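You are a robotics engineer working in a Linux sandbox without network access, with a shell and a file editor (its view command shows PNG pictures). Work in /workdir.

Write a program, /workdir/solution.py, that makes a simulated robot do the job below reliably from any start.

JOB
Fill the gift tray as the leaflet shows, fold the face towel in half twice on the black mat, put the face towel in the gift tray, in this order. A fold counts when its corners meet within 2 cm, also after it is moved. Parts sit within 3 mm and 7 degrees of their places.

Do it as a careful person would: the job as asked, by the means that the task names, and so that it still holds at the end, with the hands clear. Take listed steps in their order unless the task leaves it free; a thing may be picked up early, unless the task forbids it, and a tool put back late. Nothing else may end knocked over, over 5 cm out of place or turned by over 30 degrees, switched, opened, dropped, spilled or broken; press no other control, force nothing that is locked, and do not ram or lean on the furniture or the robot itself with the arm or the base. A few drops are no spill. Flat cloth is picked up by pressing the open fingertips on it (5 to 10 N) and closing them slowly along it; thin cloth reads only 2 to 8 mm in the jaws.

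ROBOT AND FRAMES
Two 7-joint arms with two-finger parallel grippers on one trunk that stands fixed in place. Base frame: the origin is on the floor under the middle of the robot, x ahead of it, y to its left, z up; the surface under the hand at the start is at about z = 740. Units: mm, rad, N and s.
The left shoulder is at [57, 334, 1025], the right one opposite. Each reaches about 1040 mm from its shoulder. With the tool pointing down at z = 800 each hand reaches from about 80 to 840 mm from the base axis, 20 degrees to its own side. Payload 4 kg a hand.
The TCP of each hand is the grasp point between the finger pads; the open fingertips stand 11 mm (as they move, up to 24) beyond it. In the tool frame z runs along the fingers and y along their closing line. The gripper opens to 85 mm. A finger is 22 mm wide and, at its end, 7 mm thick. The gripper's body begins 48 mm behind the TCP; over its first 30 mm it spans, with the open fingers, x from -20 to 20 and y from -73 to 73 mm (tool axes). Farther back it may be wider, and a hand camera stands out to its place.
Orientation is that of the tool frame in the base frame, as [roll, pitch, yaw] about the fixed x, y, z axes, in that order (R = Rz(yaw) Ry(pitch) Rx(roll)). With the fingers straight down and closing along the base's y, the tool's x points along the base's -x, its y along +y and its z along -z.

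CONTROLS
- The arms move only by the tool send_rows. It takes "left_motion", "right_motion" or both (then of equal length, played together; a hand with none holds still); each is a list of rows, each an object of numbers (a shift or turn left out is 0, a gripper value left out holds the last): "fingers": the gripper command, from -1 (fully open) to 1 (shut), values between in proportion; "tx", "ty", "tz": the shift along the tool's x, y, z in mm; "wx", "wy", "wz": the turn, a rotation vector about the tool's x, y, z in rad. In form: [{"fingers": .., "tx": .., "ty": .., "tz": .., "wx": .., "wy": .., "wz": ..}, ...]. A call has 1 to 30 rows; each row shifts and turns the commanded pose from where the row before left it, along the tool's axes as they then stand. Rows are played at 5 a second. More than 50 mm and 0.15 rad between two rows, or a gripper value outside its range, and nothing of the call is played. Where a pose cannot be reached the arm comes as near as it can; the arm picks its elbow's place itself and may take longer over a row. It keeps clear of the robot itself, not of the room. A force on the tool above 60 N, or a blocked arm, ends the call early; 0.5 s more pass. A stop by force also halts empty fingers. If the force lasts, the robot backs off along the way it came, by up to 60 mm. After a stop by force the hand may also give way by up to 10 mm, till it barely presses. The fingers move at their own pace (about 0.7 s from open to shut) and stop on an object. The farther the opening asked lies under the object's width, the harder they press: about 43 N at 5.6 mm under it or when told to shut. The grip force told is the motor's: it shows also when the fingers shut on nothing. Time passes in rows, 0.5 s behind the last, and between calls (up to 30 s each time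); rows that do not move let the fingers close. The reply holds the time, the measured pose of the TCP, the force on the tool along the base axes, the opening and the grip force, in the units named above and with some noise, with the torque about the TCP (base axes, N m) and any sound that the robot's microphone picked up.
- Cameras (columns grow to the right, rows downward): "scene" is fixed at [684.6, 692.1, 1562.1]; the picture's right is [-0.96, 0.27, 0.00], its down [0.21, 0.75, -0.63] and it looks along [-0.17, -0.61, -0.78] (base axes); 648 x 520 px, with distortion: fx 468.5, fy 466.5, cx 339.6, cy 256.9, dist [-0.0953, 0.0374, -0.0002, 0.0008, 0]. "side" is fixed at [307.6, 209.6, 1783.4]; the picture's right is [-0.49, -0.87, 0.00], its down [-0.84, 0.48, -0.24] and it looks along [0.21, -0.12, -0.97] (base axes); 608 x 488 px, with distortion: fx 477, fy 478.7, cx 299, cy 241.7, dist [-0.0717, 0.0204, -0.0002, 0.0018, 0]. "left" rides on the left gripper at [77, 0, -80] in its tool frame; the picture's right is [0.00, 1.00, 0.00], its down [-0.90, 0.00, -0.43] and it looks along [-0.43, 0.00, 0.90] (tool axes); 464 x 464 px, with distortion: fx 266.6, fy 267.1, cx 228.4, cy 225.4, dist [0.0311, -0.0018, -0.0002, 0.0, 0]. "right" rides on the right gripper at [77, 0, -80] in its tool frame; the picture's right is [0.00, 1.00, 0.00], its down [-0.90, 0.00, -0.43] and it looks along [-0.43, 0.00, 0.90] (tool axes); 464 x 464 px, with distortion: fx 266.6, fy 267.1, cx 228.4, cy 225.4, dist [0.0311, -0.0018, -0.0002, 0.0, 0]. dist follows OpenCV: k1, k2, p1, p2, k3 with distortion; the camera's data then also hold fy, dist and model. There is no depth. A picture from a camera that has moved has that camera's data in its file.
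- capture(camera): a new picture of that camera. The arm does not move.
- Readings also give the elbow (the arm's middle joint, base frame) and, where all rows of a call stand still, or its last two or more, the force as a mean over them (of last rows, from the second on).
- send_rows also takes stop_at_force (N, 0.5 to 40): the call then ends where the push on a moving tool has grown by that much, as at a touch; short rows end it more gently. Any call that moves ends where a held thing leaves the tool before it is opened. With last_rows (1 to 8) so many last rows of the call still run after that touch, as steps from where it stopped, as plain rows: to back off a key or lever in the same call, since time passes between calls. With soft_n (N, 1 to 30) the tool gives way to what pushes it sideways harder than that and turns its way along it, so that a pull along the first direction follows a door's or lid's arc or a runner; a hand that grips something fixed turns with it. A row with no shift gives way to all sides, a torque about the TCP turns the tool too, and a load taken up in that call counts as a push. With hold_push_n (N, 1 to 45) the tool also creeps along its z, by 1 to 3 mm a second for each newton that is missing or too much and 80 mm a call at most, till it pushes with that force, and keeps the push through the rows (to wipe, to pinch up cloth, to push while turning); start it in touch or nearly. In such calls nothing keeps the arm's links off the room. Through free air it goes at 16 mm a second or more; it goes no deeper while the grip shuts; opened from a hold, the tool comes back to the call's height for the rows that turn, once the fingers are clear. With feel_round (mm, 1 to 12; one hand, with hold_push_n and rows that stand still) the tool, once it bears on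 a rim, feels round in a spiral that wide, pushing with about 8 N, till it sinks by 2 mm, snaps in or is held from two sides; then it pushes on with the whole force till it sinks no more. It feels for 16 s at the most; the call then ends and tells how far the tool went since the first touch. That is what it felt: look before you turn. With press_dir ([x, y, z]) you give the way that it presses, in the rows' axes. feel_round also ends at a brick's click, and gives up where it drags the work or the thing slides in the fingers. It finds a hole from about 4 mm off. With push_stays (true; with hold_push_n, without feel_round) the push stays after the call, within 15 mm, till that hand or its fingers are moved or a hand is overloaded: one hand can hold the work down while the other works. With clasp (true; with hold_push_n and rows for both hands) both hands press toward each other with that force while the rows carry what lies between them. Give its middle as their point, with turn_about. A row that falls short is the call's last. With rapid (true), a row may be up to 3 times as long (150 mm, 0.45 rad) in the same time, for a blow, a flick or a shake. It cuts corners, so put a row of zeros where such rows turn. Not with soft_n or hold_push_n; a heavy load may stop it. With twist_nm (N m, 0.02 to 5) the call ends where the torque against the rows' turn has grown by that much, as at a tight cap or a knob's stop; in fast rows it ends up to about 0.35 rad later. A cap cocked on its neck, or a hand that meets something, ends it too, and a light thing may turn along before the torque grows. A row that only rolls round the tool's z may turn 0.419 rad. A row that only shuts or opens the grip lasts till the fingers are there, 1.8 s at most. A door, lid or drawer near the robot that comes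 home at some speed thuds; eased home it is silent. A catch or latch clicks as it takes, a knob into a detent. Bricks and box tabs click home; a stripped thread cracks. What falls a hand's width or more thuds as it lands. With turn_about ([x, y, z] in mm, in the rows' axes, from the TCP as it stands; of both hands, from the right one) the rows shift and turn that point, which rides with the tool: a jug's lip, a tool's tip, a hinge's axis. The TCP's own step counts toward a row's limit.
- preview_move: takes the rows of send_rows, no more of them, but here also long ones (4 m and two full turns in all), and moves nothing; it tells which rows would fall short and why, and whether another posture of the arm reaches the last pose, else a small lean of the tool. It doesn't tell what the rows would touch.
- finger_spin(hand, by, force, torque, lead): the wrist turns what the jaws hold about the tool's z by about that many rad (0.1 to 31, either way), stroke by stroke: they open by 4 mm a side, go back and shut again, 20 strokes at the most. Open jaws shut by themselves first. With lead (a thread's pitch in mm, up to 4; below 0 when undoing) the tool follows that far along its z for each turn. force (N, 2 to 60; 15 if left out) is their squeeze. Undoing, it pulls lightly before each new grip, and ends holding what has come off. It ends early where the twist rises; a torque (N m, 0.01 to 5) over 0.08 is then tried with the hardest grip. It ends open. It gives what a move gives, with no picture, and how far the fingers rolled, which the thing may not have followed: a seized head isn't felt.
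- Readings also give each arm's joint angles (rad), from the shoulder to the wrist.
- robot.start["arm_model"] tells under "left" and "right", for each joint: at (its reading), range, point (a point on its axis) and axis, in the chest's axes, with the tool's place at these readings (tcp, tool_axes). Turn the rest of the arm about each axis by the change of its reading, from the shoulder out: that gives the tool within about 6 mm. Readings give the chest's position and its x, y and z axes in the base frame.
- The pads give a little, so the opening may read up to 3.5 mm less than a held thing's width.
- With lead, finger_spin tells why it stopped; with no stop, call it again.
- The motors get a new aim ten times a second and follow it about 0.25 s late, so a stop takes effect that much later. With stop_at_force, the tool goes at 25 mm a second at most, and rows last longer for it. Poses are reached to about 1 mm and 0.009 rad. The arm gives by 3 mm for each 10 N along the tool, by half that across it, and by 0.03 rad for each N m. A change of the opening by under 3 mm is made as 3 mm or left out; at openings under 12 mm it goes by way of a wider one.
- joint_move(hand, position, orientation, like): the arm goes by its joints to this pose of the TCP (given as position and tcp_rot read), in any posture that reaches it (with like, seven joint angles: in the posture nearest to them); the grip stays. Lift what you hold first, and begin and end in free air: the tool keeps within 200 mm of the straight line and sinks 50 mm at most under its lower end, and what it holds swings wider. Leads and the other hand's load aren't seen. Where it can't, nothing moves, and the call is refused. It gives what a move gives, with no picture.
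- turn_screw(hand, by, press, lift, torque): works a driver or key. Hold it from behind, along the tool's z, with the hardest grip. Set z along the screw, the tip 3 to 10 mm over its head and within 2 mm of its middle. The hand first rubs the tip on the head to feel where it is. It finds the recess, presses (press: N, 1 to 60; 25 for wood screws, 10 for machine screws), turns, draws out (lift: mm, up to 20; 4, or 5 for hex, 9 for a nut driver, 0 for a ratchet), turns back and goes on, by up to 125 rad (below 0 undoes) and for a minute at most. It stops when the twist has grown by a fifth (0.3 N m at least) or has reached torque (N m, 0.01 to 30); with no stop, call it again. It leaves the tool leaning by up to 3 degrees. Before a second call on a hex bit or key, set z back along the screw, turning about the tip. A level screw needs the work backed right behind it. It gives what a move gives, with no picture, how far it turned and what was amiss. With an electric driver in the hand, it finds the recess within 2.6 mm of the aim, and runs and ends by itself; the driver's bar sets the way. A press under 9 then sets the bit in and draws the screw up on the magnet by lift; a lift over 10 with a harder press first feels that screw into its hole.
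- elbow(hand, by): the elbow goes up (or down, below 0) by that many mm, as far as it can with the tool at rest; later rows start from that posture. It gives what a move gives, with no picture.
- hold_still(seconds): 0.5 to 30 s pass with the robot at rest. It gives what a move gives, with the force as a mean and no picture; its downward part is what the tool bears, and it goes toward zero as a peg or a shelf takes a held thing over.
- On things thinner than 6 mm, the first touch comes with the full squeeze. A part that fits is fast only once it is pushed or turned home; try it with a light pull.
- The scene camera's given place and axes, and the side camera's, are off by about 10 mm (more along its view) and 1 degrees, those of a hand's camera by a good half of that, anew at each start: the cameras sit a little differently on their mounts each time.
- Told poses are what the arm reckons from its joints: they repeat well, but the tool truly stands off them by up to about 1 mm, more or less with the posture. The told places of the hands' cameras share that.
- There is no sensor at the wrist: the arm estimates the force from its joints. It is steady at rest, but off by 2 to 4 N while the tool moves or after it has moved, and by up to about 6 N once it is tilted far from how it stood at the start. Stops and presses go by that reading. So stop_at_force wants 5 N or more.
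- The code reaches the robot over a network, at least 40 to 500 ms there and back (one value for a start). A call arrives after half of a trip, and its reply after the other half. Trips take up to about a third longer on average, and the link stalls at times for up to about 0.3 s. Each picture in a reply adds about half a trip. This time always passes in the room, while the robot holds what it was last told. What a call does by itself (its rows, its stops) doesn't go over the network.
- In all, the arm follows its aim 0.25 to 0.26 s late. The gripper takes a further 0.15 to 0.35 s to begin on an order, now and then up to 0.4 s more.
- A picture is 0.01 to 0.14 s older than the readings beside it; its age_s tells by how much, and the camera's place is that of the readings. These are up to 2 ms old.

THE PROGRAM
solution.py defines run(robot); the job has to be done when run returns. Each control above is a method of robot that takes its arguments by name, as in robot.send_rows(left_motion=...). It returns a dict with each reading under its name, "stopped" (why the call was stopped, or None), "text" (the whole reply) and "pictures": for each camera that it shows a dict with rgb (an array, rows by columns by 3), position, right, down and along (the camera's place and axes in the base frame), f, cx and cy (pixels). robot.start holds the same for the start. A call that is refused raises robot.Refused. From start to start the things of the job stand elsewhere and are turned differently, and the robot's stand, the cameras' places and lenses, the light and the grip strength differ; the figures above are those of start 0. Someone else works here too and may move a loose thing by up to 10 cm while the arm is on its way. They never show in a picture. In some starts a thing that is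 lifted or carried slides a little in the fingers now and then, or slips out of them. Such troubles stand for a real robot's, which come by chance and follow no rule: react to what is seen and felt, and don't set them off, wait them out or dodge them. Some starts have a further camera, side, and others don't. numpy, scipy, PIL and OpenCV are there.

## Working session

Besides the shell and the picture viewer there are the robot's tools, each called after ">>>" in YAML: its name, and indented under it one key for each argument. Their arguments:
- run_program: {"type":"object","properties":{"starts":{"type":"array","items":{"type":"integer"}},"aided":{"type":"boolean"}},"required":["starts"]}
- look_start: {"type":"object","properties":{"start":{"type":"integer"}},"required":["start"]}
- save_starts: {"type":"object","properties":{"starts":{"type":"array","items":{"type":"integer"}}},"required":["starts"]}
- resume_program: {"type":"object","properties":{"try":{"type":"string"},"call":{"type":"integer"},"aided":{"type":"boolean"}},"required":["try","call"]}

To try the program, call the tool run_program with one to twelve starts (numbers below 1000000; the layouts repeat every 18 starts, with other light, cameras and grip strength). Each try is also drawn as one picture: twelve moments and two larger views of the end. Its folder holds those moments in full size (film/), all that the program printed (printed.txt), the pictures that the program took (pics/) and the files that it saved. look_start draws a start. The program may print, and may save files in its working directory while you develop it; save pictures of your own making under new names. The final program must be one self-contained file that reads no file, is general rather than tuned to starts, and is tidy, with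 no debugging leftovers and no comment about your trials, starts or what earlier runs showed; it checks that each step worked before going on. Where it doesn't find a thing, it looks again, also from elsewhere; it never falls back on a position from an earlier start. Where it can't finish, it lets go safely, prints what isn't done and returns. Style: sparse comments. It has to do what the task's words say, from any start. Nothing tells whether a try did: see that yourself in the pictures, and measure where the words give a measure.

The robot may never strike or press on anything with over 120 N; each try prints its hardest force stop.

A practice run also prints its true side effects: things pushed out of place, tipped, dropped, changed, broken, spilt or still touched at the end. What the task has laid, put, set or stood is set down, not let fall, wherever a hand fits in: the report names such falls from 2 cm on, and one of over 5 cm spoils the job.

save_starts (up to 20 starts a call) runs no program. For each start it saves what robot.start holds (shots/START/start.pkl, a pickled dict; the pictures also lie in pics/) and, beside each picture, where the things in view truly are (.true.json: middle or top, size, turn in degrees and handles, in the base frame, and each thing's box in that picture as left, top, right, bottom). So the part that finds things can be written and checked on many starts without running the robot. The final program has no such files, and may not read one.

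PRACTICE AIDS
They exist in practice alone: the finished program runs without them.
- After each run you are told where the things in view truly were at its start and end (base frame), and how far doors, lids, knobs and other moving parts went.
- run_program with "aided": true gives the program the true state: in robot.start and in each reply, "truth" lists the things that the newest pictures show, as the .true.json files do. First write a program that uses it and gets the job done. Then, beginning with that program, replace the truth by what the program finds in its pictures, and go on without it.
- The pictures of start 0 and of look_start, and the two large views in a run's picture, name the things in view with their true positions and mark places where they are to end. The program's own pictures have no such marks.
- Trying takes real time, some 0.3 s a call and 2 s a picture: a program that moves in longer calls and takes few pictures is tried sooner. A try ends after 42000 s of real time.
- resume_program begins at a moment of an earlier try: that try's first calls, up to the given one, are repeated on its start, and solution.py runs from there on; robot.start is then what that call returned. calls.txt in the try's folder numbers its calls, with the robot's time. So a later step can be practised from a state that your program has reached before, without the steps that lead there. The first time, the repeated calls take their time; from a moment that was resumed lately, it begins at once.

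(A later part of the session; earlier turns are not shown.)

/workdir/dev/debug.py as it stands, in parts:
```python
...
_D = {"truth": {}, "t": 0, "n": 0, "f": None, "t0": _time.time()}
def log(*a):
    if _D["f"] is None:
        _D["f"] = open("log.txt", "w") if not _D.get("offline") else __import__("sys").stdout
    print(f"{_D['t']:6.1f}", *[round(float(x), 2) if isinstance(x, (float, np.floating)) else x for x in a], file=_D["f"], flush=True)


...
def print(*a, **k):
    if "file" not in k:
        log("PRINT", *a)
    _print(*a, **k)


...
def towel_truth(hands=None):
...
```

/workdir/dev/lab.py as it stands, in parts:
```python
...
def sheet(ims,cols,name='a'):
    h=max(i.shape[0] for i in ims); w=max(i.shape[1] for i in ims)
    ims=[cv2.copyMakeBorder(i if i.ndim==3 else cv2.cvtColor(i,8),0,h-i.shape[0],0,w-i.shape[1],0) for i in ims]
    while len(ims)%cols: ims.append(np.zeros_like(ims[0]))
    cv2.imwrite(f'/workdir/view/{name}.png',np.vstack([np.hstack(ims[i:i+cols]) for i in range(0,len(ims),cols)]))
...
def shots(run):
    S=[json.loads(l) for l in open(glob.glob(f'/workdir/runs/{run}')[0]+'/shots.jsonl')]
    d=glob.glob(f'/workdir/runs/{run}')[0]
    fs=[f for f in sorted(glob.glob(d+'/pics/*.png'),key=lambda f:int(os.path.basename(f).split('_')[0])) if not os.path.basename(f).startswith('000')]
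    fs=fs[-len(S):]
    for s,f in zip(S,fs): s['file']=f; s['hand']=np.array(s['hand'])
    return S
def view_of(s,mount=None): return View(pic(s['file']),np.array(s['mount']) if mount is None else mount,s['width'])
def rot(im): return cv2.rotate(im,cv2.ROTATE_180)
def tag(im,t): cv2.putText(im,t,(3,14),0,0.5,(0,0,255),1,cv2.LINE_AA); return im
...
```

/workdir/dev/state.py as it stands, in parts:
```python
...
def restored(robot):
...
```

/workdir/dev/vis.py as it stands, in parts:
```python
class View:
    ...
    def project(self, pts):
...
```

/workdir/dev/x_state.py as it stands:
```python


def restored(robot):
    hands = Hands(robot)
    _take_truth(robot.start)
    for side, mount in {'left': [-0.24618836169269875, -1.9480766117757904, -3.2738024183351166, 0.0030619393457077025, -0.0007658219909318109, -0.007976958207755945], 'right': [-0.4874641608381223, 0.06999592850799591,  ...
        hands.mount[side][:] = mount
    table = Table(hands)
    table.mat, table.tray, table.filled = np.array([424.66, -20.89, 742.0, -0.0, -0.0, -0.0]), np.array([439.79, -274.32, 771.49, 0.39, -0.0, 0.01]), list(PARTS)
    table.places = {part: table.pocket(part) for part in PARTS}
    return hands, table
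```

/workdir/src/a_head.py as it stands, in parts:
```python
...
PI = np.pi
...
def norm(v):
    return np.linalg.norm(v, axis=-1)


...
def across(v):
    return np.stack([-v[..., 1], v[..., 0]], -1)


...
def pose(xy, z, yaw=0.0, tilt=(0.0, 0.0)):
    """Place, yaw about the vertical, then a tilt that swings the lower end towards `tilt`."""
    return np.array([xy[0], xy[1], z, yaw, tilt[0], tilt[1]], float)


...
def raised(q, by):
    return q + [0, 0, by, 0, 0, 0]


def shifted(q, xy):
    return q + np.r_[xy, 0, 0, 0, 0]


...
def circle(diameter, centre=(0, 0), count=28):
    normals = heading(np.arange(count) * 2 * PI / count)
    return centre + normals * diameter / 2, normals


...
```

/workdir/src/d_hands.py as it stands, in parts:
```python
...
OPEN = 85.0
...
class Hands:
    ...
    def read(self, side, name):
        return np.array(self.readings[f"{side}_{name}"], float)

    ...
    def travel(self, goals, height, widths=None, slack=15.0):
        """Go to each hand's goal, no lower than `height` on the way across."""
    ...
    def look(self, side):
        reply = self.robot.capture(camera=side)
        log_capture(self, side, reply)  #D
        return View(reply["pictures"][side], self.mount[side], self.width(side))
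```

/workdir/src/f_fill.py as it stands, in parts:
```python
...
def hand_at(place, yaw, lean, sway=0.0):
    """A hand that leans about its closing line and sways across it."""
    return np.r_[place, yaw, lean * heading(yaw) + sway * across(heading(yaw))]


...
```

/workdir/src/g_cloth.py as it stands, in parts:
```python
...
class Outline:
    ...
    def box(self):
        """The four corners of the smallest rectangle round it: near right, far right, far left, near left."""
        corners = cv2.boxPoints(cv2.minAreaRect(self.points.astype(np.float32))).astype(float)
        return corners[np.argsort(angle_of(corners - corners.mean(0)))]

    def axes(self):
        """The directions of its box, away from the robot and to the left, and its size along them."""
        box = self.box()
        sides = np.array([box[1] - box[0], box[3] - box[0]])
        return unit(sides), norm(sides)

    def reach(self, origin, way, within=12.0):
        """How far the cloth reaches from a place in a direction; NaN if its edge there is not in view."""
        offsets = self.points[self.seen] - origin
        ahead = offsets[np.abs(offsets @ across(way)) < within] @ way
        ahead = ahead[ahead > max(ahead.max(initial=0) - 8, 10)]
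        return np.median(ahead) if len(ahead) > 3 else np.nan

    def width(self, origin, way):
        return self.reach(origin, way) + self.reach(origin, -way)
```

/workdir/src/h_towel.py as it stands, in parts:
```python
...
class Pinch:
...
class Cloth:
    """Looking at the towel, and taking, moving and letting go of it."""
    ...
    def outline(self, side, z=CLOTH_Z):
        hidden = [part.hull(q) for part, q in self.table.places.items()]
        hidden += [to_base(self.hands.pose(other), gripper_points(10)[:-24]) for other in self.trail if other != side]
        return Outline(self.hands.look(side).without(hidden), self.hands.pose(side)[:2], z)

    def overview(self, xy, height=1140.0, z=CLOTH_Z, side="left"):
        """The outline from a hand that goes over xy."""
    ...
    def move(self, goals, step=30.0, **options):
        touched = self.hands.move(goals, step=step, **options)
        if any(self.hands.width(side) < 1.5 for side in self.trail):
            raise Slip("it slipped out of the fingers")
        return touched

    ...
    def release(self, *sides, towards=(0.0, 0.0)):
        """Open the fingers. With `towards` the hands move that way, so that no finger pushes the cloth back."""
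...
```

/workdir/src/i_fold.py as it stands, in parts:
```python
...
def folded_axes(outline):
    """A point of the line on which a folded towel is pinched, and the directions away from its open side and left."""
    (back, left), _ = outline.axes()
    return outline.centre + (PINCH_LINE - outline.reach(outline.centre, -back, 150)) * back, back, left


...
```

```bash
cd /workdir; cat src/f_fill.py; cat dev/state.py dev/folds.py dev/t_at.py dev/mk.sh; ls
```

```text
# ---------------------------------------------------------------- filling the tray

CARRY_Z = 845.0     # of a carried part's lowest point


@dataclass(frozen=True)
class Grip:
    side: str
    hand: np.ndarray
    width: float
    swing: float = 0.0      # the turn about the closing line that stands the part up


def hand_at(place, yaw, lean, sway=0.0):
    """A hand that leans about its closing line and sways across it."""
    return np.r_[place, yaw, lean * heading(yaw) + sway * across(heading(yaw))]


def turned(hand, by, swing=0.0):
    ahead = heading(hand[3])
    return hand_at(hand[:3], hand[3] + by, hand[4:] @ ahead + swing, hand[4:] @ across(ahead))


def cheapest(options):
    return min(options, key=lambda option: option[0], default=(np.inf, None))


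class Filler:
    def __init__(self, table):
        self.table, self.hands = table, table.hands
        self.held = self.spot = None

    def fill(self):
        for part in PARTS:
            unsure = False
            for _ in range(16):
                if part in self.table.filled:
                    break
                try:
                    self.advance(part, unsure)
                    unsure = not is_upright(self.table.places[part])
                except Trouble as trouble:
                    print(f"{part.name}: {trouble}")
                    unsure = True
                    self.withdraw(part)
            if part not in self.table.filled:
                raise Trouble(f"the {part.name} is not in its pocket")

    def withdraw(self, part):
        """Bring the hands up after a step has failed, setting down what they still hold."""
        for side in SIDES:
            hands, here = self.hands, self.hands.pose(side)
            if hands.holds(side):
                self.set_aside(side, part)
            elif here[2] < OVER_Z:
                hands.move({side: at_height(here, OVER_Z)}, step=25)

    def advance(self, part, unsure):
        """Take a part one step nearer to its pocket."""
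        table = self.table
        if not unsure:
            table.spot_parts(table.refresh())
        if unsure or part not in table.places:
            table.search(part)
            if self.is_seated(part, table.places[part]):
                table.filled.append(part)
                return
        if self.grip_for_pocket(part) is None:
            self.relay(part)
        if (grip := self.grip_for_pocket(part)) is not None:
            self.insert(part, grip)

    def is_seated(self, part, q):
        miss = q[:3] - self.table.pocket(part)[:3]
        return is_upright(q) and norm(miss[:2]) < 4 and abs(miss[2]) < 6

    # -- choosing a grip

    def cost(self, side, hand, width, part):
        """How awkward a hand's pose is; infinite where it cannot be taken up."""
        if not NEAREST < stretch(side, hand) < REACH:
            return np.inf
        local = gripper_points(width + 20)
        points = to_base(hand, local)
        leeway = np.clip(5 - self.table.border_gap(points, self.table.places.get(part)).min(), 0, 22)
        gap = min(self.table.gap(points, part, leeway).min(), (points[local[:, 2] > 40, 2] - TABLE_Z).min() - 8)
        roll = SIGN[side] * (hand[3] - azimuth(side, hand))
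        return np.inf if gap < 1 else 120 / min(gap, 25) + 15 * leeway + 25 * norm(hand[4:]) ** 2 + 0.6 * abs(roll - 1.2)

    def standing_grips(self, side, part, leans, tips):
        """(cost, grip) for the ways to take a standing part with the fingertips that high up it."""
        q = self.table.places[part]
        ways = [(q[3] + PI / 2, PI, part.box[0]), (q[3], PI, part.box[1])] if part.box else [(0, PI / 12, 2 * part.radius)]
        for (yaw, period, width), lean in product(ways, leans):
            for turn in wrist_yaws(side, q, yaw, period):
                hand = hand_at(to_base(q, (0, 0, tips + tip_length(width))), turn, lean)
                yield self.cost(side, hand, width, part) + 15 * abs(lean), Grip(side, hand, width)

    def fallen_grips(self, side, part):
        """(cost, grip) for the ways to take a fallen part and stand it up, or else only to move it."""
        q = self.table.places[part]
        turn, middle, hull = turn_of(q), part.middle(q), part.hull(q)
        for top in [turn[:, 2], -turn[:, 2], turn[:, 0], -turn[:, 0]] if part.box else [turn[:, 2]]:
            tilt = np.arccos(np.clip(top[2], -1, 1))
            if part.box and tilt > 1.8:
                continue
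            swing = tilt - PI / 2 * (tilt > 2.3)
            point = middle - top * (part.height / 2 - min(0.4 * part.height, 28)) * (tilt < 2.3)
            floor = max(self.table.floor_at(point[:2]), hull[:, 2].min())
            ways = [(swing, swing / 2 + more, 0.0) for more in np.arange(-0.25, 0.26, 0.125)]
            ways += product([0.0], np.arange(-0.75, 0.76, 0.25), [0.0] if part.box else np.arange(-0.5, 0.51, 0.25))
            for yaw, (swing, slant, sway) in product(wrist_yaws(side, middle, angle_of(top), PI / (6 if tilt > 2.9 else 1)), ways):
                sense = np.sign(np.cos(yaw - angle_of(top)) + 1e-6)
                hand = hand_at(point, yaw, -sense * slant, sway)
                width = np.ptp(hull @ turn_of(hand)[:, 1])
                low = to_base(hand, gripper_points(width + 20 * abs(sway)))[:, 2].min()
                hand[:3] = to_base(hand, (0, 0, max(tip_length(width) - 8, (floor + 2 - low) / turn_of(hand)[2, 2])))
                grip = Grip(side, hand, width, sense * swing)
                if (cost := self.cost(side, hand, width, part)) < np.inf:
                    yield cost + self.placing(part, grip)[0] + 90 * (swing == 0), grip

    def grip_for_pocket(self, part):
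        """The right hand's grip, if it can take the part straight from above."""
        q = self.table.places[part]
        if not is_upright(q) or abs(q[2] - TABLE_Z) > 8 or stretch("right", pose(q, OVER_Z)) > REACH - 30:
            return None
        cost, grip = cheapest(option for option in self.standing_grips("right", part, [0.0], part.hold_from)
                              if not part.box or option[1].width == part.box[0])
        return grip if cost < 20 else None

    def free_spot(self, part):
        """Where to stand a part so that both hands can get at it."""
        table = self.table
        spots = Grid(table.mat[:2] + (-165, -300), table.mat[:2] + (130, 260), 12).xy.reshape(-1, 2)
        spots = spots[(np.abs(box_gap(table.mat, MAT_SIZE, spots)) > part.radius + 8)
                      & (box_gap(table.tray, TRAY_SIZE, spots) > 0)]
        room = table.gap(flat(spots, TABLE_Z), part)
        far = np.max([norm(spots - shoulder(side)[:2]) for side in SIDES], 0)
        edge = np.maximum(table.mat[0] - 100 - spots[:, 0], 0)
        return spots[np.argmax(np.minimum(room, 85) - 0.03 * far - np.maximum(far - 640, 0) - 0.1 * edge)]

    def placing(self, part, grip):
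        """(cost, hand's pose) to set a part down at the free spot."""
        spot, options = self.spot, []
        for yaw in wrist_yaws(grip.side, spot, grip.hand[3], PI / 8):
            hand = turned(grip.hand, yaw - grip.hand[3], grip.swing)
            q = carried(self.table.places[part], grip.hand, hand)
            hand[:3] += (part.resting(q, spot, self.table.floor_at(spot)) - q)[:3]
            options.append((self.cost(grip.side, hand, grip.width, part) + abs(yaw - grip.hand[3]), hand))
        return cheapest(options)

    # -- moving a part

    def measure(self, part, grip):
        """Look at a part from the side and then along the grip, and return the grip as it then is."""
        table, side = self.table, grip.side
        before = table.places[part]
        aside = SIGN[side] * (1.4 if SIGN[side] * (grip.hand[3] - azimuth(side, grip.hand)) < 1.4 else -1.4)
        views = table.views_round(side, part.middle(before)[:2], grip.hand[3] + np.array([aside, 0]))
        spins = np.arange(-0.3, 0.31, 0.1) if part.box and is_upright(before) else [0]
        score, q = max((best_shift(views, part, before + [0, 0, 0, spin, 0, 0], 21, 3) for spin in spins),
                       key=lambda item: item[0])
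        if is_upright(q) and abs(q[2] - TABLE_Z) < 4:
            q[2] = table.floor_at(q[:2])
        q, share = max((fit_part(views, part, start) for start in (before, best_shift(views, part, q, 3, 1)[1])),
                       key=lambda item: item[1])
        last = min(best_shift(views[-1:], part, q, 3, 3)[0], best_shift(views, part, q, 3, 3)[0])
        log("measure", side, part.name, score, share, last, q, error(part, q))  #D
        if share < 0.3 or last < 0.12:
            raise Trouble("it is not where it was")
        table.places[part] = q
        shift = part.middle(q) - part.middle(before)
        spin = q[3] - before[3] if is_upright(q) else 0.0
        return replace(grip, hand=turned(grip.hand + np.r_[shift, 0, 0, 0], spin))

    def take(self, part, grip):
        """Close the fingers on a part. It is then noted where it is in the hand."""
        side, hands, q = grip.side, self.hands, self.table.places[part]
        fingers = to_base(grip.hand, gripper_points(grip.width + 20))[:, 2].min()
        over = raised(grip.hand, part.hull(q)[:, 2].max() + 10 - fingers)
        hands.move({side: [at_height(grip.hand, max(OVER_Z, over[2])), over]}, {side: grip.width + 20})
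        if hands.move({side: grip.hand}, step=5, stop_at_force=7):
            raise Trouble("something is in the fingers' way")
        hands.settle(side, grip.hand)
        hands.grip({side: 0})
        log("   took", hands.width(side), hands.read(side, "grip_force"))  #D
        if abs(hands.width(side) - grip.width + 1) > (3.5 if is_upright(q) else 9):
            hands.grip({side: min(grip.width + 25, OPEN)})
            raise Trouble("the fingers did not close on it")
        self.held = carried(q, hands.pose(side), np.zeros(6))
        if not part.box or is_upright(q):
            self.held[1] -= part.middle(self.held)[1]

    def held_pose(self, side):
        return carried(self.held, np.zeros(6), self.hands.pose(side))

    def carry(self, side, part, goal):
        """Lift the held part, take it across and bring it down to the hand's goal."""
        hands = self.hands
        drop = max(-part.hull(carried(self.held, np.zeros(6), q * [0, 0, 0, 1, 1, 1]))[:, 2].min()
                   for q in (hands.pose(side), goal))
        try:
            hands.travel({side: goal}, CARRY_Z + drop)
            test_drop(self, side, part)  #D
        except Slip:
            self.table.places[part] = pose(hands.pose(side), TABLE_Z)
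            raise

    def set_down(self, side, part, goal):
        hands, width = self.hands, self.hands.width(side)
        self.carry(side, part, raised(goal, 22))
        hands.move({side: raised(goal, -12)}, step=3.5, stop_at_force=5)
        log("   down", hands.pose(side) - goal)  #D
        q = self.held_pose(side)
        hands.grip({side: width + 20}, 2)
        hands.move({side: at_height(hands.pose(side), OVER_Z)}, step=25)
        xy = part.middle(q)[:2]
        if part.box and abs(turn_of(q)[2, 1]) < 0.2:
            q = pose(xy, 0, angle_of(turn_of(q)[:, 1]) - PI / 2)
        self.table.places[part] = pose(xy, self.table.floor_at(xy), q[3]) if is_upright(q) else q

    def set_aside(self, side, part):
        self.table.places[part], self.spot = self.held_pose(side), self.free_spot(part)
        goal = self.placing(part, Grip(side, self.hands.pose(side), self.hands.width(side)))[1]
        try:
            self.table.make_room(side, goal)
            self.set_down(side, part, goal)
        except Slip as slip:
            print(f"{part.name}: {slip}")

    def relay(self, part):
        """Stand a part where the right hand can take it from above."""
        self.spot = self.free_spot(part)
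        if is_upright(self.table.places[part]):
            options = [option for side in SIDES for option in
                       self.standing_grips(side, part, np.arange(-0.6, 0.61, 0.1), max(20, part.height - 58))]
        else:
            options = [option for side in SIDES for option in self.fallen_grips(side, part)]
        cost, grip = cheapest(options)
        log("relay", part.name, cost, grip and (grip.side, grip.hand, grip.swing))  #D
        if cost == np.inf:
            raise Trouble("neither hand can get at it")
        self.table.make_room(grip.side, self.spot)
        grip = self.measure(part, grip)
        goal = self.placing(part, grip)[1]
        self.take(part, grip)
        self.set_down(grip.side, part, goal)

    def pocket_yaw(self, part):
        """The hand's yaw over a pocket: jaws across the row, and if it may be, the camera over the empty ones."""
        pocket = self.table.pocket(part)

        def cost(yaw):
            hand = pose(pocket, pocket[2] + part.hold_from + 22, yaw)
            gap = self.table.border_gap(to_base(hand, gripper_points(50))).min()
            return max(25 - gap, 0) + 5 * (np.cos(yaw - pocket[3] - PI / 2) < 0)

        return min(wrist_yaws("right", pocket, pocket[3] + PI / 2, PI), key=cost)

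    def over_pocket(self, part, height):
        """The right hand's pose that holds the part's foot that high over the floor of its pocket."""
        pocket = self.table.pocket(part)
        hand = np.r_[0, 0, 0, self.pocket_yaw(part), pocket[4:]]
        hand[:3] = to_base(pocket, (0, 0, height)) - to_base(hand, self.held[:3])
        return hand

    def aim(self, part):
        """Look at the held part and the tray. False if the tray is not where the hand is."""
        view, q = self.hands.look("right"), self.held_pose("right")
        log("   held", error(part, q))  #D
        hull = part.hull(q)
        before = self.table.pocket(part)
        seen = self.table.follow_tray(view, [np.vstack([hull, hull - (0, 0, 6)])])
        return seen and norm(self.table.pocket(part)[:2] - before[:2]) < 4

    def approach(self, part):
        """Bring the held part just over its pocket."""
        for _ in range(3):
            self.table.make_room("right", self.table.pocket(part))
            self.carry("right", part, self.over_pocket(part, CARRY_Z - self.table.pocket(part)[2]))
            if self.aim(part):
                self.hands.move({"right": self.over_pocket(part, POCKET_DEPTH + 14)}, step=25)
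                return self.hands.settle("right", self.over_pocket(part, POCKET_DEPTH + 10))
            self.table.find_tray_again()
        raise Trouble("the tray does not stay in its place")

    def sink(self, part):
        """Lower the held part until it bears on something, and return its height over the pocket's floor."""
        here, home = self.hands.pose("right"), self.over_pocket(part, 0)
        self.hands.move({"right": at_height(here, home[2] - 7)}, step=3, stop_at_force=6)
        log("   in", self.hands.pose("right") - home, self.hands.read("right", "ft_force"))  #D
        return self.hands.pose("right")[2] - home[2]

    def insert(self, part, grip):
        table, hands = self.table, self.hands
        self.take(part, self.measure(part, grip))
        for feel in (False, True):
            self.approach(part)
            height = self.sink(part)
            if feel and height > 14:
                hands.play({"right": [hands.pose("right")] * 5}, hold_push_n=8, feel_round=4)
                height = self.sink(part)
            if -5 < height <= 14:
                break
        else:
            raise Trouble("it does not go into its pocket")
        hands.grip({"right": grip.width + 14}, 2)
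        hands.move({"right": at_height(hands.pose("right"), OVER_Z)}, step=25)
        table.places[part] = table.pocket(part)
        view = hands.look("right")
        table.follow_tray(view, [part.hull(table.places[part])])
        if not table.sits(part, [view]):
            raise Trouble("it does not sit in its pocket")
        table.filled.append(part)
# state.py RUN [time]: writes dev/x_state.py, the table as that run knew it
import sys,json,re
d='/workdir/runs/'+sys.argv[1]; T=float(sys.argv[2]) if len(sys.argv)>2 else 1e9
mount={}
for l in open(d+'/shots.jsonl'):
    s=json.loads(l)
    if s['side']!='scene': mount[s['side']]=s['mount']
vec=lambda l:[float(x) for x in re.search(r'\[([^]]*)\]',l).group(1).split()]
L=[l for l in open(d+'/log.txt') if l.strip() and re.match(r' *\d+\.\d ',l) and float(l.split()[0])<=T]
mat=vec([l for l in L if ' calibrated ' in l][-1]); tray=vec([l for l in L if ' tray [' in l][-1])
open('/workdir/dev/x_state.py','w').write(f'''

def restored(robot):
    hands = Hands(robot)
    _take_truth(robot.start)
    for side, mount in {mount}.items():
        hands.mount[side][:] = mount
    table = Table(hands)
    table.mat, table.tray, table.filled = np.array({mat}), np.array({tray}), list(PARTS)
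    table.places = {{part: table.pocket(part) for part in PARTS}}
    return hands, table
''')
import sys,glob,re
for d in sorted(glob.glob(f'/workdir/runs/{sys.argv[1]}_start*'),key=lambda d:int(d.split('start')[-1])):
    print('==',d.split('start')[-1])
    for l in open(d+'/log.txt'):
        if re.search(sys.argv[2] if len(sys.argv)>2 else 'STRIP|PACKET|BEFORE|PRINT',l):
            l=re.sub(r'TRUE.*?sides \[.*?\]','',l); l=re.sub(r'\[ +','[',re.sub(r' +',' ',l)); l=re.sub(r'(\d)\.\d+',r'\1',l) 
            print(l.strip()[:200])
# t_at.py RUN:t,t,t ... : crops round the towel with true corners
exec(open('/workdir/dev/lab.py').read())
size=int(os.environ.get('SZ',380)); cols=int(os.environ.get('COLS',4)); span=float(os.environ.get('SPAN',260))
ims=[]
for arg in sys.argv[1:]:
    run,_,sel=arg.partition(':'); S=shots(run)
    for t in sel.split(','):
        side=t[-1] if t[-1] in 'lrs' else 'lrs'; t=float(t.rstrip('lrs'))
        s=min((s for s in S if s['side'][0] in side),key=lambda s:abs(s['t']-t)); v=View(pic(s['file']),np.array(s['mount']),s['width'])
        tw=s['truth']['face towel']; C=np.array(tw['own_corners'],float); c=(C.mean(0)+tw['centre'])/2
        uv=v.project(c); n=min(span*v.lens[0,0]/((c-v.eye)@v.axes[2]),460); k=size/n; sg=1 if s['side']=='scene' else -1
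        uv=np.clip(uv,n/2,np.array(v.val.shape[::-1])-n/2)
        M=np.array([[sg*k,0,size/2-sg*k*uv[0]],[0,sg*k,size/2-sg*k*uv[1]]])
        im=cv2.warpAffine(cv2.imread(s['file']),M,(size,size),flags=cv2.INTER_CUBIC)
        for i,p in enumerate(v.project(C)):
            p=np.round(M@np.r_[p,1]).astype(int); cv2.circle(im,tuple(p),2,(0,0,255),-1); cv2.putText(im,'ABCD'[i],tuple(p+[3,-3]),0,0.4,(255,0,0),1,cv2.LINE_AA)
        ims.append(tag(im,f"{run.split('start')[-1]} {s['t']:.0f}{s['side'][0]}"))
sheet(ims,cols); print(len(ims))
#!/bin/bash
# mk.sh [extra files]: development build;  mk.sh final: clean build
cd /workdir
if [ "$1" = final ]; then cat src/*.py | grep -v '#D$' > solution.py; else cat src/*.py dev/debug.py "$@" > solution.py; fi
python -m py_compile solution.py && rm -rf __pycache__
dev
pics
runs
shots
solution.py
src
start0
view
```

```bash
cd /workdir; ls runs | tail -30; cat dev/x_t5.py dev/x_pinch.py; cat dev/lab.py
```

```text
010_start0
010_start2
010_start3
010_start8
011_start2
012_start2
013_start2
014_start2
015_start2
016_start2
017_start2
018_start2
019_start2
020_start2
021_start3
021_start5
021_start6
021_start7
024_start10
024_start11
024_start12
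024_start13
024_start15
024_start16
024_start2
024_start3
024_start5
024_start6
024_start7
024_start8

def run(robot):
    hands, table = restored(robot)
    f = Folder(table)
    o = f.cloth.outline("left", 756)
    f.put_in_tray(o, *ARGS)
    bay = to_base(table.tray, (BAY_X, 0, -BAY_DEPTH))
    table.look_from({"right": table.outlook("right", bay[:2] + (50, 0), 980)})
ARGS = (-1, 0.28, 56.0, 24.0)

def run(robot):
    hands, table = restored(robot)
    towel = Towel(table)
    side = "left"
    near = np.array([341., 210])
    # turn of the ridge from the bisector, place along the ridge, place along the closing line, opening, force
    tests = [(45, 18, 22, 50, 7), (45, 18, 28, 44, 7), (-45, 18, -22, 50, 7), (90, 0, 22, 50, 7), (0, 35, 0, 50, 7), (45, 18, 14, 36, 7), (45, 18, 32, 56, 7), (0, 28, 0, 36, 10), (0, 28, 0, 44, 7), (-45, 18, -14, 36, 7)]
    for turn, v, u, opening, force in tests:
        hands.travel({side: pose(near + (28, -5), 880, 2.9)}, 880, {side: OPEN})
        c = towel.outline(side).corner_near(near, 40)
        near = c.place
        ridge = heading(angle_of(c.inward) + np.deg2rad(turn))
        xy = c.place + v * ridge - u * across(ridge)
        q = towel.pinch_pose(side, xy, ridge)
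        hands.move({side: raised(q, 18)}, {side: opening})
        hands.move({side: raised(q, -12)}, step=4, stop_at_force=5)
        t, z = _D["t"], hands.pose(side)[2]
        hands.grip({side: 0}, int(opening / 3.6), hold_push_n=force)
        here, w, f, t = hands.pose(side), hands.width(side), hands.read(side, "grip_force"), _D["t"] - t
        try:
            hands.move({side: raised(here, 25)})
        except Trouble as e:
            pass
        hands.look(side)
        log("TEST", (turn, v, u, opening, force), c, "z", z, "time", t, "w", w, float(f), "lifted", hands.width(side), "D", np.array(_D["truth"]["face towel"]["own_corners"][3]) - hands.pose(side)[:3])
        hands.move({side: raised(here, 2)})
        hands.grip({side: opening + 6}, 4)
import glob,json,os,pickle,sys,time
from itertools import combinations
for _f in sorted(glob.glob('/workdir/src/*.py')): exec(open(_f).read())
exec(open('/workdir/dev/debug.py').read()); _D['offline']=True; print=_print
np.set_printoptions(precision=2,suppress=True,linewidth=200)
def pic(f):
    p=json.load(open(f[:-4]+'.json')); p['rgb']=cv2.imread(f)[...,::-1].copy(); return p
def views(run,side,mount,sel=None,**k):
    fs=[f for f in sorted(glob.glob(f'{run}/pics/*_{side}.png')) if not os.path.basename(f).startswith('000')]
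    return [View(pic(f),mount,**k) for f in (fs if sel is None else [fs[i] for i in sel])]
def bgr(v): return (np.clip(v.rgb[...,::-1],0,1)*255).astype(np.uint8)
def sheet(ims,cols,name='a'):
    h=max(i.shape[0] for i in ims); w=max(i.shape[1] for i in ims)
    ims=[cv2.copyMakeBorder(i if i.ndim==3 else cv2.cvtColor(i,8),0,h-i.shape[0],0,w-i.shape[1],0) for i in ims]
    while len(ims)%cols: ims.append(np.zeros_like(ims[0]))
    cv2.imwrite(f'/workdir/view/{name}.png',np.vstack([np.hstack(ims[i:i+cols]) for i in range(0,len(ims),cols)]))
def true_tray(T):
    t=T['gift tray']; c=np.array(t['centre']); y=np.deg2rad(t['yaw'])+PI/2
    if heading(y)@(c[:2]-T['gift tray_top']['top'][:2])<0: y+=PI
    return pose(c[:2],c[2]+15,y)
def shots(run):
    S=[json.loads(l) for l in open(glob.glob(f'/workdir/runs/{run}')[0]+'/shots.jsonl')]
    d=glob.glob(f'/workdir/runs/{run}')[0]
    fs=[f for f in sorted(glob.glob(d+'/pics/*.png'),key=lambda f:int(os.path.basename(f).split('_')[0])) if not os.path.basename(f).startswith('000')]
    fs=fs[-len(S):]
    for s,f in zip(S,fs): s['file']=f; s['hand']=np.array(s['hand'])
    return S
def view_of(s,mount=None): return View(pic(s['file']),np.array(s['mount']) if mount is None else mount,s['width'])
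def rot(im): return cv2.rotate(im,cv2.ROTATE_180)
def tag(im,t): cv2.putText(im,t,(3,14),0,0.5,(0,0,255),1,cv2.LINE_AA); return im
def draw_outline(v,o,truth=None,size=464):
    k=size/464; im=cv2.resize(rot(bgr(v)),(size,size),interpolation=cv2.INTER_AREA)
    P=lambda xy,z=CLOTH_Z: np.round((463-v.project(flat(xy,z)))*k).astype(int)
    if o is not None:
      for p,s in zip(P(o.points[::2]),o.seen[::2]): cv2.circle(im,tuple(p),0,(0,160,0) if s else (255,0,255),-1)
      for c in o.corners():
        if c.flaw<9:
            p=P(c.place); cv2.line(im,tuple(p),tuple(P(c.place+c.inward*21)),(255,0,0),1); cv2.putText(im,f'{c.flaw:.1f}',tuple(p+[4,-4]),0,0.42,(255,255,0),1,cv2.LINE_AA)
    if truth and 'face towel' in truth:
        for i,c in enumerate(truth['face towel']['own_corners']):
            p=P(np.array(c[:2]),c[2]); cv2.circle(im,tuple(p),3,(0,0,255),1); cv2.putText(im,'ABCD'[i],tuple(p+[-12,12]),0,0.4,(0,0,255),1,cv2.LINE_AA)
    return im
```

```bash
cd /workdir; python dev/folds.py 024 'STRIP|PACKET|BEFORE|PRINT|hanging|laid|pinched' | awk '/^== (5|11)$/{p=1;print;next} /^==/{p=0} p'; python - <<'E'
import json,glob
d=sorted(glob.glob('runs/024_start5'))[0]
s=[json.loads(l) for l in open(d+'/shots.jsonl')][-1]
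print(json.dumps(s['truth']['face towel']))
print(s['truth'].keys())
E
```

```text
== 5
554 STRIP [132 371] 359 [129 123] 0 AB 8 CD 10 AD 351 BC 348 AC 356 BD 343 B-A [2 -8 14] C-D [9 -5 15] D-A [4 -351 1]
568 pinched
588 BEFORE end [133 187] AB 13 CD 8 AD 6 BC 14 AC 7 BD 18 B-A [4 -12 -7] C-D [7 -4 5] D-A [0 6 -17]
602 pinched AB 18 CD 8 AD 1 BC 12 AC 7 BD 18 B-A [13 -12 -9] C-D [8 -1 13] D-A [-1 -1 -28]
607 hanging 12 AB 22 CD 9 AD 14 BC 9 AC 13 BD 11 B-A [12 -18 -7] C-D [7 5 10] D-A [2 -14 -28]
613 laid [0 1 2. ] AB 22 CD 6 AD 16 BC 9 AC 14 BD 8 B-A [8 -21 -9] C-D [5 4 4] D-A [2 -16 -23]
624 BEFORE end [137 177] AB 16 CD 18 AD 19 BC 11 AC 9 BD 9 B-A [9 -13 -13] C-D [7 17 7] D-A [2 -19 -21]
638 pinched AB 21 CD 17 AD 35 BC 1 AC 21 BD 18 B-A [10 -18 -6] C-D [7 16 10] D-A [3 -35 -27]
642 hanging 13 AB 27 CD 17 AD 37 BC 1 AC 28 BD 17 B-A [9 -25 -11] C-D [13 11 5] D-A [-3 -37 -27]
649 laid [0 0 3] AB 25 CD 17 AD 32 BC 0 AC 25 BD 17 B-A [10 -23 -10] C-D [14 9 4] D-A [-4 -32 -24]
660 BEFORE end [136 183] AB 21 CD 22 AD 36 BC 5 AC 16 BD 20 B-A [13 -16 -4] C-D [2 22 -1] D-A [7 -35 -8]
677 pinched AB 20 CD 17 AD 29 BC 6 AC 15 BD 17 B-A [16 -12 -4] C-D [1 17 -1] D-A [9 -28 -7]
681 hanging 3 AB 25 CD 26 AD 58 BC 64 AC 82 BD 44 B-A [18 -17 3] C-D [13 -23 3] D-A [1 -58 -270]
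687 laid [1 -0 0. ] AB 12 CD 27 AD 50 BC 32 AC 24 BD 59 B-A [11 -5 -3] C-D [15 -23 3] D-A [-17 47 -16]
698 BEFORE - [156 196] AB 13 CD 27 AD 48 BC 32 AC 22 BD 59 B-A [10 -8 -3] C-D [15 -23 2] D-A [-16 45 -3]
== 11
49 PRINT face cream jar: the fingers did not close on it
377 PRINT serum bottle: it slipped out of the fingers
422 PRINT serum bottle: it slipped out of the fingers
731 STRIP [131 372] 362 [124 126] 0 AB 14 CD 15 AD 355 BC 357 AC 368 BD 343 B-A [-8 11 -3] C-D [5 14 -12] D-A [-24 354 -4]
747 pinched
766 BEFORE end [143 187] AB 14 CD 9 AD 11 BC 22 AC 12 BD 25 B-A [-8 11 -2] C-D [3 9 11] D-A [9 -7 4]
782 pinched AB 13 CD 25 AD 9 BC 30 AC 28 BD 21 B-A [-12 5 -13] C-D [1 25 19] D-A [9 1 6]
786 hanging 13 AB 11 CD 25 AD 13 BC 31 AC 23 BD 23 B-A [-11 0 -16] C-D [2 25 19] D-A [11 -6 5]
793 laid [0 -1 0. ] AB 12 CD 24 AD 12 BC 33 AC 21 BD 17 B-A [-7 -10 -9] C-D [2 24 18] D-A [10 -7 2]
804 BEFORE end [144 177] AB 11 CD 4 AD 11 BC 18 AC 10 BD 15 B-A [-7 -9 -2] C-D [2 4 20] D-A [8 -7 1]
824 pinched AB 14 CD 21 AD 11 BC 40 AC 26 BD 23 B-A [-8 -12 -8] C-D [2 21 28] D-A [11 1 0]
828 hanging 12 AB 9 CD 20 AD 11 BC 29 AC 24 BD 9 B-A [6 -7 -164] C-D [1 20 27] D-A [11 1 1]
835 laid [-1 -1 -1] AB 94 CD 20 AD 10 BC 73 AC 24 BD 93 B-A [6 94 -26] C-D [2 20 27] D-A [10 1 2]
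846 BEFORE end [131 185] AB 130 CD 15 AD 10 BC 117 AC 14 BD 131 B-A [2 130 3] C-D [-6 14 11] D-A [10 -1 8]
859 PRINT trial: it slipped out of the fingers
{"name": "face towel", "centre": [535.0, -13.0, 757.0], "corners": [[468.0, -102.0, 748.0], [582.0, -113.0, 798.0], [608.0, 58.0, 760.0], [483.0, 87.0, 746.0]], "top_z": 798.0, "own_corners": [[468.0, -102.0, 748.0], [478.0, -110.0, 745.0], [467.0, -80.0, 747.0], [452.0, -57.0, 745.0]], "lies_open": 0.29}
dict_keys(['gift tray', 'face cream jar', 'serum bottle', 'wrapped soap', 'lip balm', 'roll-on perfume', 'face towel', 'black mat_top', 'gift tray_top', 'saddle hook', 'hook holder', 'rack post', 'yellow nail polish', 'lipstick cap', 'blue nail polish', 'beige foundation bottle', 'teal nail polish', 'cream foundation bottle', 'gift tray leaflet', 'pink lipstick'])
```

```bash
cd /workdir; for s in 2 3 5 6 7 8 10 11 12 13 15 16; do t=$(grep BEFORE runs/024_start$s/log.txt | head -1 | awk '{print $1}'); echo "== $s $t $(grep BEFORE runs/024_start$s/log.txt | head -1 | cut -c1-190)"; grep -n " $t" runs/024_start$s/calls.txt | head -2 | cut -c1-150; done; head -5 runs/024_start5/calls.txt
```

```text
== 2 613.0  613.0 BEFORE diag [148.96 189.27] AB 13 CD 7 AD 28 BC 16 AC 28 BD 16 B-A [11 -6 15] C-D [ -2  -7 -11] D-A [27 -6 21]
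292:292 613.0 s send_rows
== 3 830.5  830.5 BEFORE tip [143.37 187.67] AB 5 CD 10 AD 21 BC 12 AC 10 BD 22 B-A [-1 -5 -7] C-D [ 9 -5 10] D-A [-19   8 -22]
352:352 830.5 s send_rows
== 5 588.9  588.9 BEFORE end [133.05 187.97] AB 13 CD 8 AD 6 BC 14 AC 7 BD 18 B-A [  4 -12  -7] C-D [ 7 -4  5] D-A [  0   6 -17]
291:291 588.9 s send_rows
== 6 631.8  631.8 BEFORE long [147.48 187.29] AB 9 CD 9 AD 22 BC 21 AC 29 BD 13 B-A [ 9 -3  7] C-D [ 4 -8 -9] D-A [20 -9 16]
290:290 631.8 s send_rows
== 7 591.9  591.9 BEFORE short [149.24 189.39] AB 10 CD 9 AD 27 BC 23 AC 33 BD 17 B-A [ 8 -6  9] C-D [  0  -9 -12] D-A [ 23 -14  19]
291:291 591.9 s send_rows
== 8 580.7  580.7 BEFORE diag [151.76 190.55] AB 13 CD 6 AD 27 BC 16 AC 30 BD 14 B-A [12 -6 12] C-D [ 0 -6 -9] D-A [ 25 -10  20]
295:295 580.7 s send_rows
296:296 580.7 s capture
== 10 744.8  744.8 BEFORE long50 [151.02 188.12] AB 4 CD 21 AD 16 BC 40 AC 37 BD 19 B-A [ 4  1 16] C-D [-16  14   1] D-A [-14   8  -1]
363:363 744.8 s send_rows
== 11 766.2  766.2 BEFORE end [143.9  187.98] AB 14 CD 9 AD 11 BC 22 AC 12 BD 25 B-A [-8 11 -2] C-D [ 3  9 11] D-A [ 9 -7  4]
363:363 766.2 s send_rows
== 12 697.4  697.4 BEFORE long [146.72 186.89] AB 18 CD 5 AD 31 BC 12 AC 29 BD 16 B-A [  9 -16   2] C-D [-5 -2 -9] D-A [ 25 -19  15]
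306:306 697.4 s send_rows
== 13 566.0  566.0 BEFORE short [133.3  188.28] AB 12 CD 11 AD 9 BC 11 AC 14 BD 2 B-A [11 -4  6] C-D [ -4 -10 -11] D-A [ 9 -3 22]
290:290 566.0 s send_rows
291:291 566.0 s capture
== 15 586.1  586.1 BEFORE tip [132.78 186.65] AB 14 CD 7 AD 1 BC 16 AC 8 BD 13 B-A [13 -4  6] C-D [ -3  -6 -12] D-A [ 0 -1 20]
269:269 586.1 s send_rows
== 16 679.2  679.2 BEFORE long50 [139.59 191.04] AB 13 CD 12 AD 10 BC 25 AC 16 BD 22 B-A [-6 11 -4] C-D [10  7 12] D-A [ 6 -8  2]
331:331 679.2 s send_rows
1 6.6 s send_rows
2 11.0 s send_rows
3 11.1 s capture
4 11.3 s capture
5 13.5 s send_rows
```

```bash
cd /workdir; cat > dev/x_c2.py <<'E'

def layers():
    """corners relative to the bottom layer's, bottom to top"""
    t = _D["truth"]["face towel"]; c = np.array(t["own_corners"])
    if "order" not in _D:
        pair = {0: (0, 1, 2, 3), 1: (1, 0, 3, 2), 2: (2, 3, 0, 1), 3: (3, 2, 1, 0)}
        _D["order"] = list(pair[int(c[:, 2].argmin())])
    c = c[_D["order"]]
    d = norm(c[:, None, :2] - c[None, :, :2])
    return f"{c[0].astype(int)} " + " ".join(str((p - c[0]).astype(int)) for p in c[1:]) + f" max {d.max():.0f}"


def seen(cloth, tag, watcher=None):
    if watcher:
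        cloth.hands.look(watcher)
    else:
        towel_truth(cloth.hands)
    log(tag, {s: round(cloth.hands.width(s), 1) for s in cloth.trail}, layers())


def carry_test(cloth, side, packet, kind, tilt, opening, depth, watcher):
    hands = cloth.hands
    line, back, left = folded_axes(packet)
    middle = packet.box().mean(0)
    way = {"closed": -left, "corner": left, "back": -back, "open": back}[kind]
    length = packet.width(middle, way)
    pinch = Pinch(middle - (packet.reach(middle, -way) - depth) * way, across(way), opening, 5, tilt * way)
    cloth.pinch(side, pinch)
    seen(cloth, "pinched", watcher)
    start = hands.pose(side)
    r = length - depth
    cloth.move({side: [shifted(raised(start, 0.95 * r * np.sin(a)), 0.8 * r * (1 - np.cos(a)) * way) for a in (0.4, 0.8)]}, 20)
    seen(cloth, "rising", watcher)
    cloth.move({side: [shifted(raised(start, 0.95 * r * np.sin(1.2)), 0.8 * r * (1 - np.cos(1.2)) * way), shifted(raised(start, r + 70), 0.7 * r * way)]}, 20)
    seen(cloth, "hanging", watcher)
    down = [shifted(raised(start, r + 15), 0.85 * r * way)] + [shifted(raised(start, 10 + 0.85 * r * np.cos(a)), 0.85 * r * (1 - np.sin(a)) * way) for a in np.linspace(0.3, PI / 2, 5)]
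    cloth.move({side: down[:3]}, 14)
    seen(cloth, "landing", watcher)
    cloth.move({side: down[3:]}, 14)
    seen(cloth, "laid", watcher)
    cloth.release(side)
    seen(cloth, "released", watcher)


def run(robot):
    hands, table = restored(robot)
    cloth = Cloth(table)
    packet = cloth.outline("left", 758)
    log("before", layers())
    for args in TESTS:
        c = packet.centre
        hands.travel({"right": hand_at(np.r_[c + (-150, -60), 830], 0.35, 0.8)}, 900, {"right": OPEN}, 80)
        log("TEST", args)
        carry_test(cloth, "left", packet, *args, "right")
        hands.travel({"right": pose(c + (-100, -330), 950, -0.3)}, 950, slack=80)
        packet = cloth.overview(c + (40, 0), 1010, 758, "left")
        log("after", packet.axes()[1], layers())


TESTS = [("closed", 0.28, 56.0, 24.0), ("closed", 0.28, 56.0, 24.0)]
E
python dev/state.py 024_start13 566; dev/mk.sh dev/x_state.py dev/x_c2.py; sed -n 288,294p runs/024_start13/calls.txt
```

```text
288 559.1 s send_rows
289 560.2 s send_rows
290 566.0 s send_rows
291 566.0 s capture
292 568.2 s send_rows
293 572.1 s send_rows
294 577.1 s send_rows
```

>>> resume_program:
  try: "024_start13"
  call: 291
  aided: true

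```text
start 13: the program ran to its end; ended at 663 s after 44 calls; force stops 0; side effects: none; picture: runs/025_start13/film.png
truly, at the start (base frame, mm): gift tray middle [568.0, -149.0, 756.0], turned -139.0 degrees; face cream jar middle [534.0, 404.0, 762.0], turned -168.0 degrees; serum bottle middle [838.0, 413.0, 784.0], turned -102.0 degrees; wrapped soap middle [685.0, 434.0, 765.0], turned -159.0 degrees; lip balm middle [734.0, 391.0, 773.0], turned 120.0 degrees; roll-on perfume middle [671.0, 366.0, 780.0], turned 76.0 degrees; face towel middle [570.0, 196.0, 762.0], its own corners [[504.0, 183.0, 745.0], [570.0, 93.0, 749.0], [685.0, 296.0, 746.0], [464.0, 242.0, 755.0]], 33% lying open; black mat top [575.0, 130.0, 742.0], turned 90.0 degrees; gift tray top [546.0, -124.0, 747.0], turned 41.0 degrees; yellow nail polish middle [506.0, -405.0, 774.0], turned -90.0 degrees; blue nail polish middle [572.0, -405.0, 774.0], turned -90.0 degrees; lipstick cap middle [440.0, -405.0, 760.0], turned 90.0 degrees; beige foundation bottle middle [638.0, -405.0, 776.0], turned -90.0 degrees; cream foundation bottle middle [704.0, -405.0, 776.0], turned -90.0 degrees; lipstick cap middle [506.0, -470.0, 760.0], turned 90.0 degrees; teal nail polish middle [572.0, -470.0, 774.0], turned -90.0 degrees
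truly, at the end (base frame, mm): gift tray middle [568.0, -149.0, 756.0], turned -139.0 degrees; face cream jar middle [696.0, -195.0, 775.0], turned 82.0 degrees; serum bottle middle [588.0, -288.0, 796.0], turned 148.0 degrees; wrapped soap middle [638.0, -245.0, 778.0], turned 40.0 degrees; lip balm middle [662.0, -224.0, 786.0], turned 10.0 degrees; roll-on perfume middle [614.0, -264.0, 793.0], turned -35.0 degrees; face towel middle [533.0, 224.0, 754.0], its own corners [[496.0, 130.0, 745.0], [501.0, 119.0, 752.0], [505.0, 123.0, 758.0], [488.0, 139.0, 766.0]], 27% lying open; black mat top [575.0, 130.0, 742.0], turned 90.0 degrees; gift tray top [546.0, -124.0, 747.0], turned 41.0 degrees; lipstick cap middle [440.0, -405.0, 760.0], turned 90.0 degrees; yellow nail polish middle [506.0, -405.0, 774.0], turned -90.0 degrees; gift tray leaflet middle [874.0, 89.0, 873.0], turned -84.0 degrees; blue nail polish middle [572.0, -405.0, 774.0], turned -90.0 degrees; lipstick cap middle [440.0, -470.0, 760.0], turned 90.0 degrees; lipstick cap middle [506.0, -470.0, 760.0], turned 90.0 degrees; beige foundation bottle middle [638.0, -405.0, 776.0], turned -90.0 degrees
```

```bash
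cd /workdir; cat runs/025_start13/log.txt | cut -c1-200; cat > dev/t_side.py <<'E'
# t_side.py RUN side first count : the watcher's pictures, cropped round the towel
exec(open('/workdir/dev/lab.py').read())
S=[s for s in shots(sys.argv[1]) if s['side']==sys.argv[2]][int(sys.argv[3]):][:int(sys.argv[4])]
ims=[]
for s in S:
    v=view_of(s); im=rot(cv2.imread(s['file'])) if os.environ.get('ROT') else cv2.imread(s['file'])
    for i,p in enumerate(v.project(np.array(s['truth']['face towel']['own_corners'],float))):
        p=np.round(463-p if os.environ.get('ROT') else p).astype(int); cv2.circle(im,tuple(p),2,(0,0,255),-1)
    x0,y0,x1,y1=eval(os.environ.get('CROP','0,0,464,464')); k=float(os.environ.get('K',1))
    ims.append(tag(cv2.resize(im[y0:y1,x0:x1],None,fx=k,fy=k,interpolation=cv2.INTER_CUBIC),f"{s['t']:.0f}"))
sheet(ims,int(os.environ.get('COLS',3)))
E
python dev/t_side.py '025*' right 0 6
```

```text
 566.0 before [467  60 745] [11 -4  6] [  5 -13  11] [ 9 -3 22] max 14
 570.1 TEST ('closed', 0.28, 56.0, 24.0)
 584.8    pinch left [524.6 215.3 770.4] [ 0.01 -0.28] 773.1 w 12.8 23.2
 584.8 pinched {'left': 12.8} [470  73 745] [11 -4  6] [  5 -12  11] [ 9 -2 23] max 13
 587.0 rising {'left': 11.2} [477 106 745] [10 -5  6] [  3 -13  11] [ 6 -6 18] max 13
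 589.5 hanging {'left': 11.2} [510 120 816] [  5 -26  12] [ -5 -38  16] [-15 -46  35] max 48
 593.0 landing {'left': 11.2} [505 128 745] [  0 -38   3] [ -4 -47   3] [-12 -40  18] max 47
 596.2 laid {'left': 11.2} [505 127 745] [  0 -29  21] [ -3 -33  28] [-11 -16  33] max 33
 602.9 released {} [505 125 745] [  2 -29  21] [ -1 -34  28] [-10 -17  34] max 34
 614.3 overview 22428.16 [[499, 86], [625, 118], [582, 291], [456, 259]] [<455,259 @-31 f1.9>, <583,286 @-124 f2.6>, <507,88 @66 f2.9>, <621,121 @148 f3.1>] TRUE [[505,125,745],[507,96,766],[504,91,77
 614.3 after [130.1 178.3] [505 125 745] [  2 -29  21] [ -1 -34  28] [-10 -17  34] max 34
 618.3 TEST ('closed', 0.28, 56.0, 24.0)
 635.2    pinch left [523.6 257.7 770.2] [ 0.07 -0.27] 774.0 w 13.2 16.3
 635.2 pinched {'left': 13.2} [504 104 745] [1 1 6] [ 0 -4 12] [-9 12 22] max 18
 637.3 rising {'left': 10.8} [497 126 745] [1 2 6] [ 0 -3 11] [-8 10 17] max 15
 639.8 hanging {'left': 10.8} [493 158 810] [  5 -26  15] [ 15 -44  24] [  6 -52  50] max 52
 643.0 landing {'left': 10.8} [496 131 745] [  4 -11   4] [  8 -10   9] [-6  2 19] max 18
 645.7 laid {'left': 10.8} [496 131 745] [  4 -10   7] [ 8 -7 13] [-8 10 22] max 23
 651.5 released {} [496 130 745] [  5 -11   7] [ 9 -7 13] [-8  9 21] max 24
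 663.3 overview 22988.8 [[493, 118], [622, 151], [577, 328], [448, 296]] [<573,324 @-121 f1.8>, <618,155 @149 f2.4>, <447,296 @-31 f2.8>, <504,122 @70 f4.6>] TRUE [[496,130,745],[501,119,752],[505,123
 663.3 after [132.52 182.84] [496 130 745] [  5 -11   7] [ 9 -7 13] [-8  9 21] max 24
```

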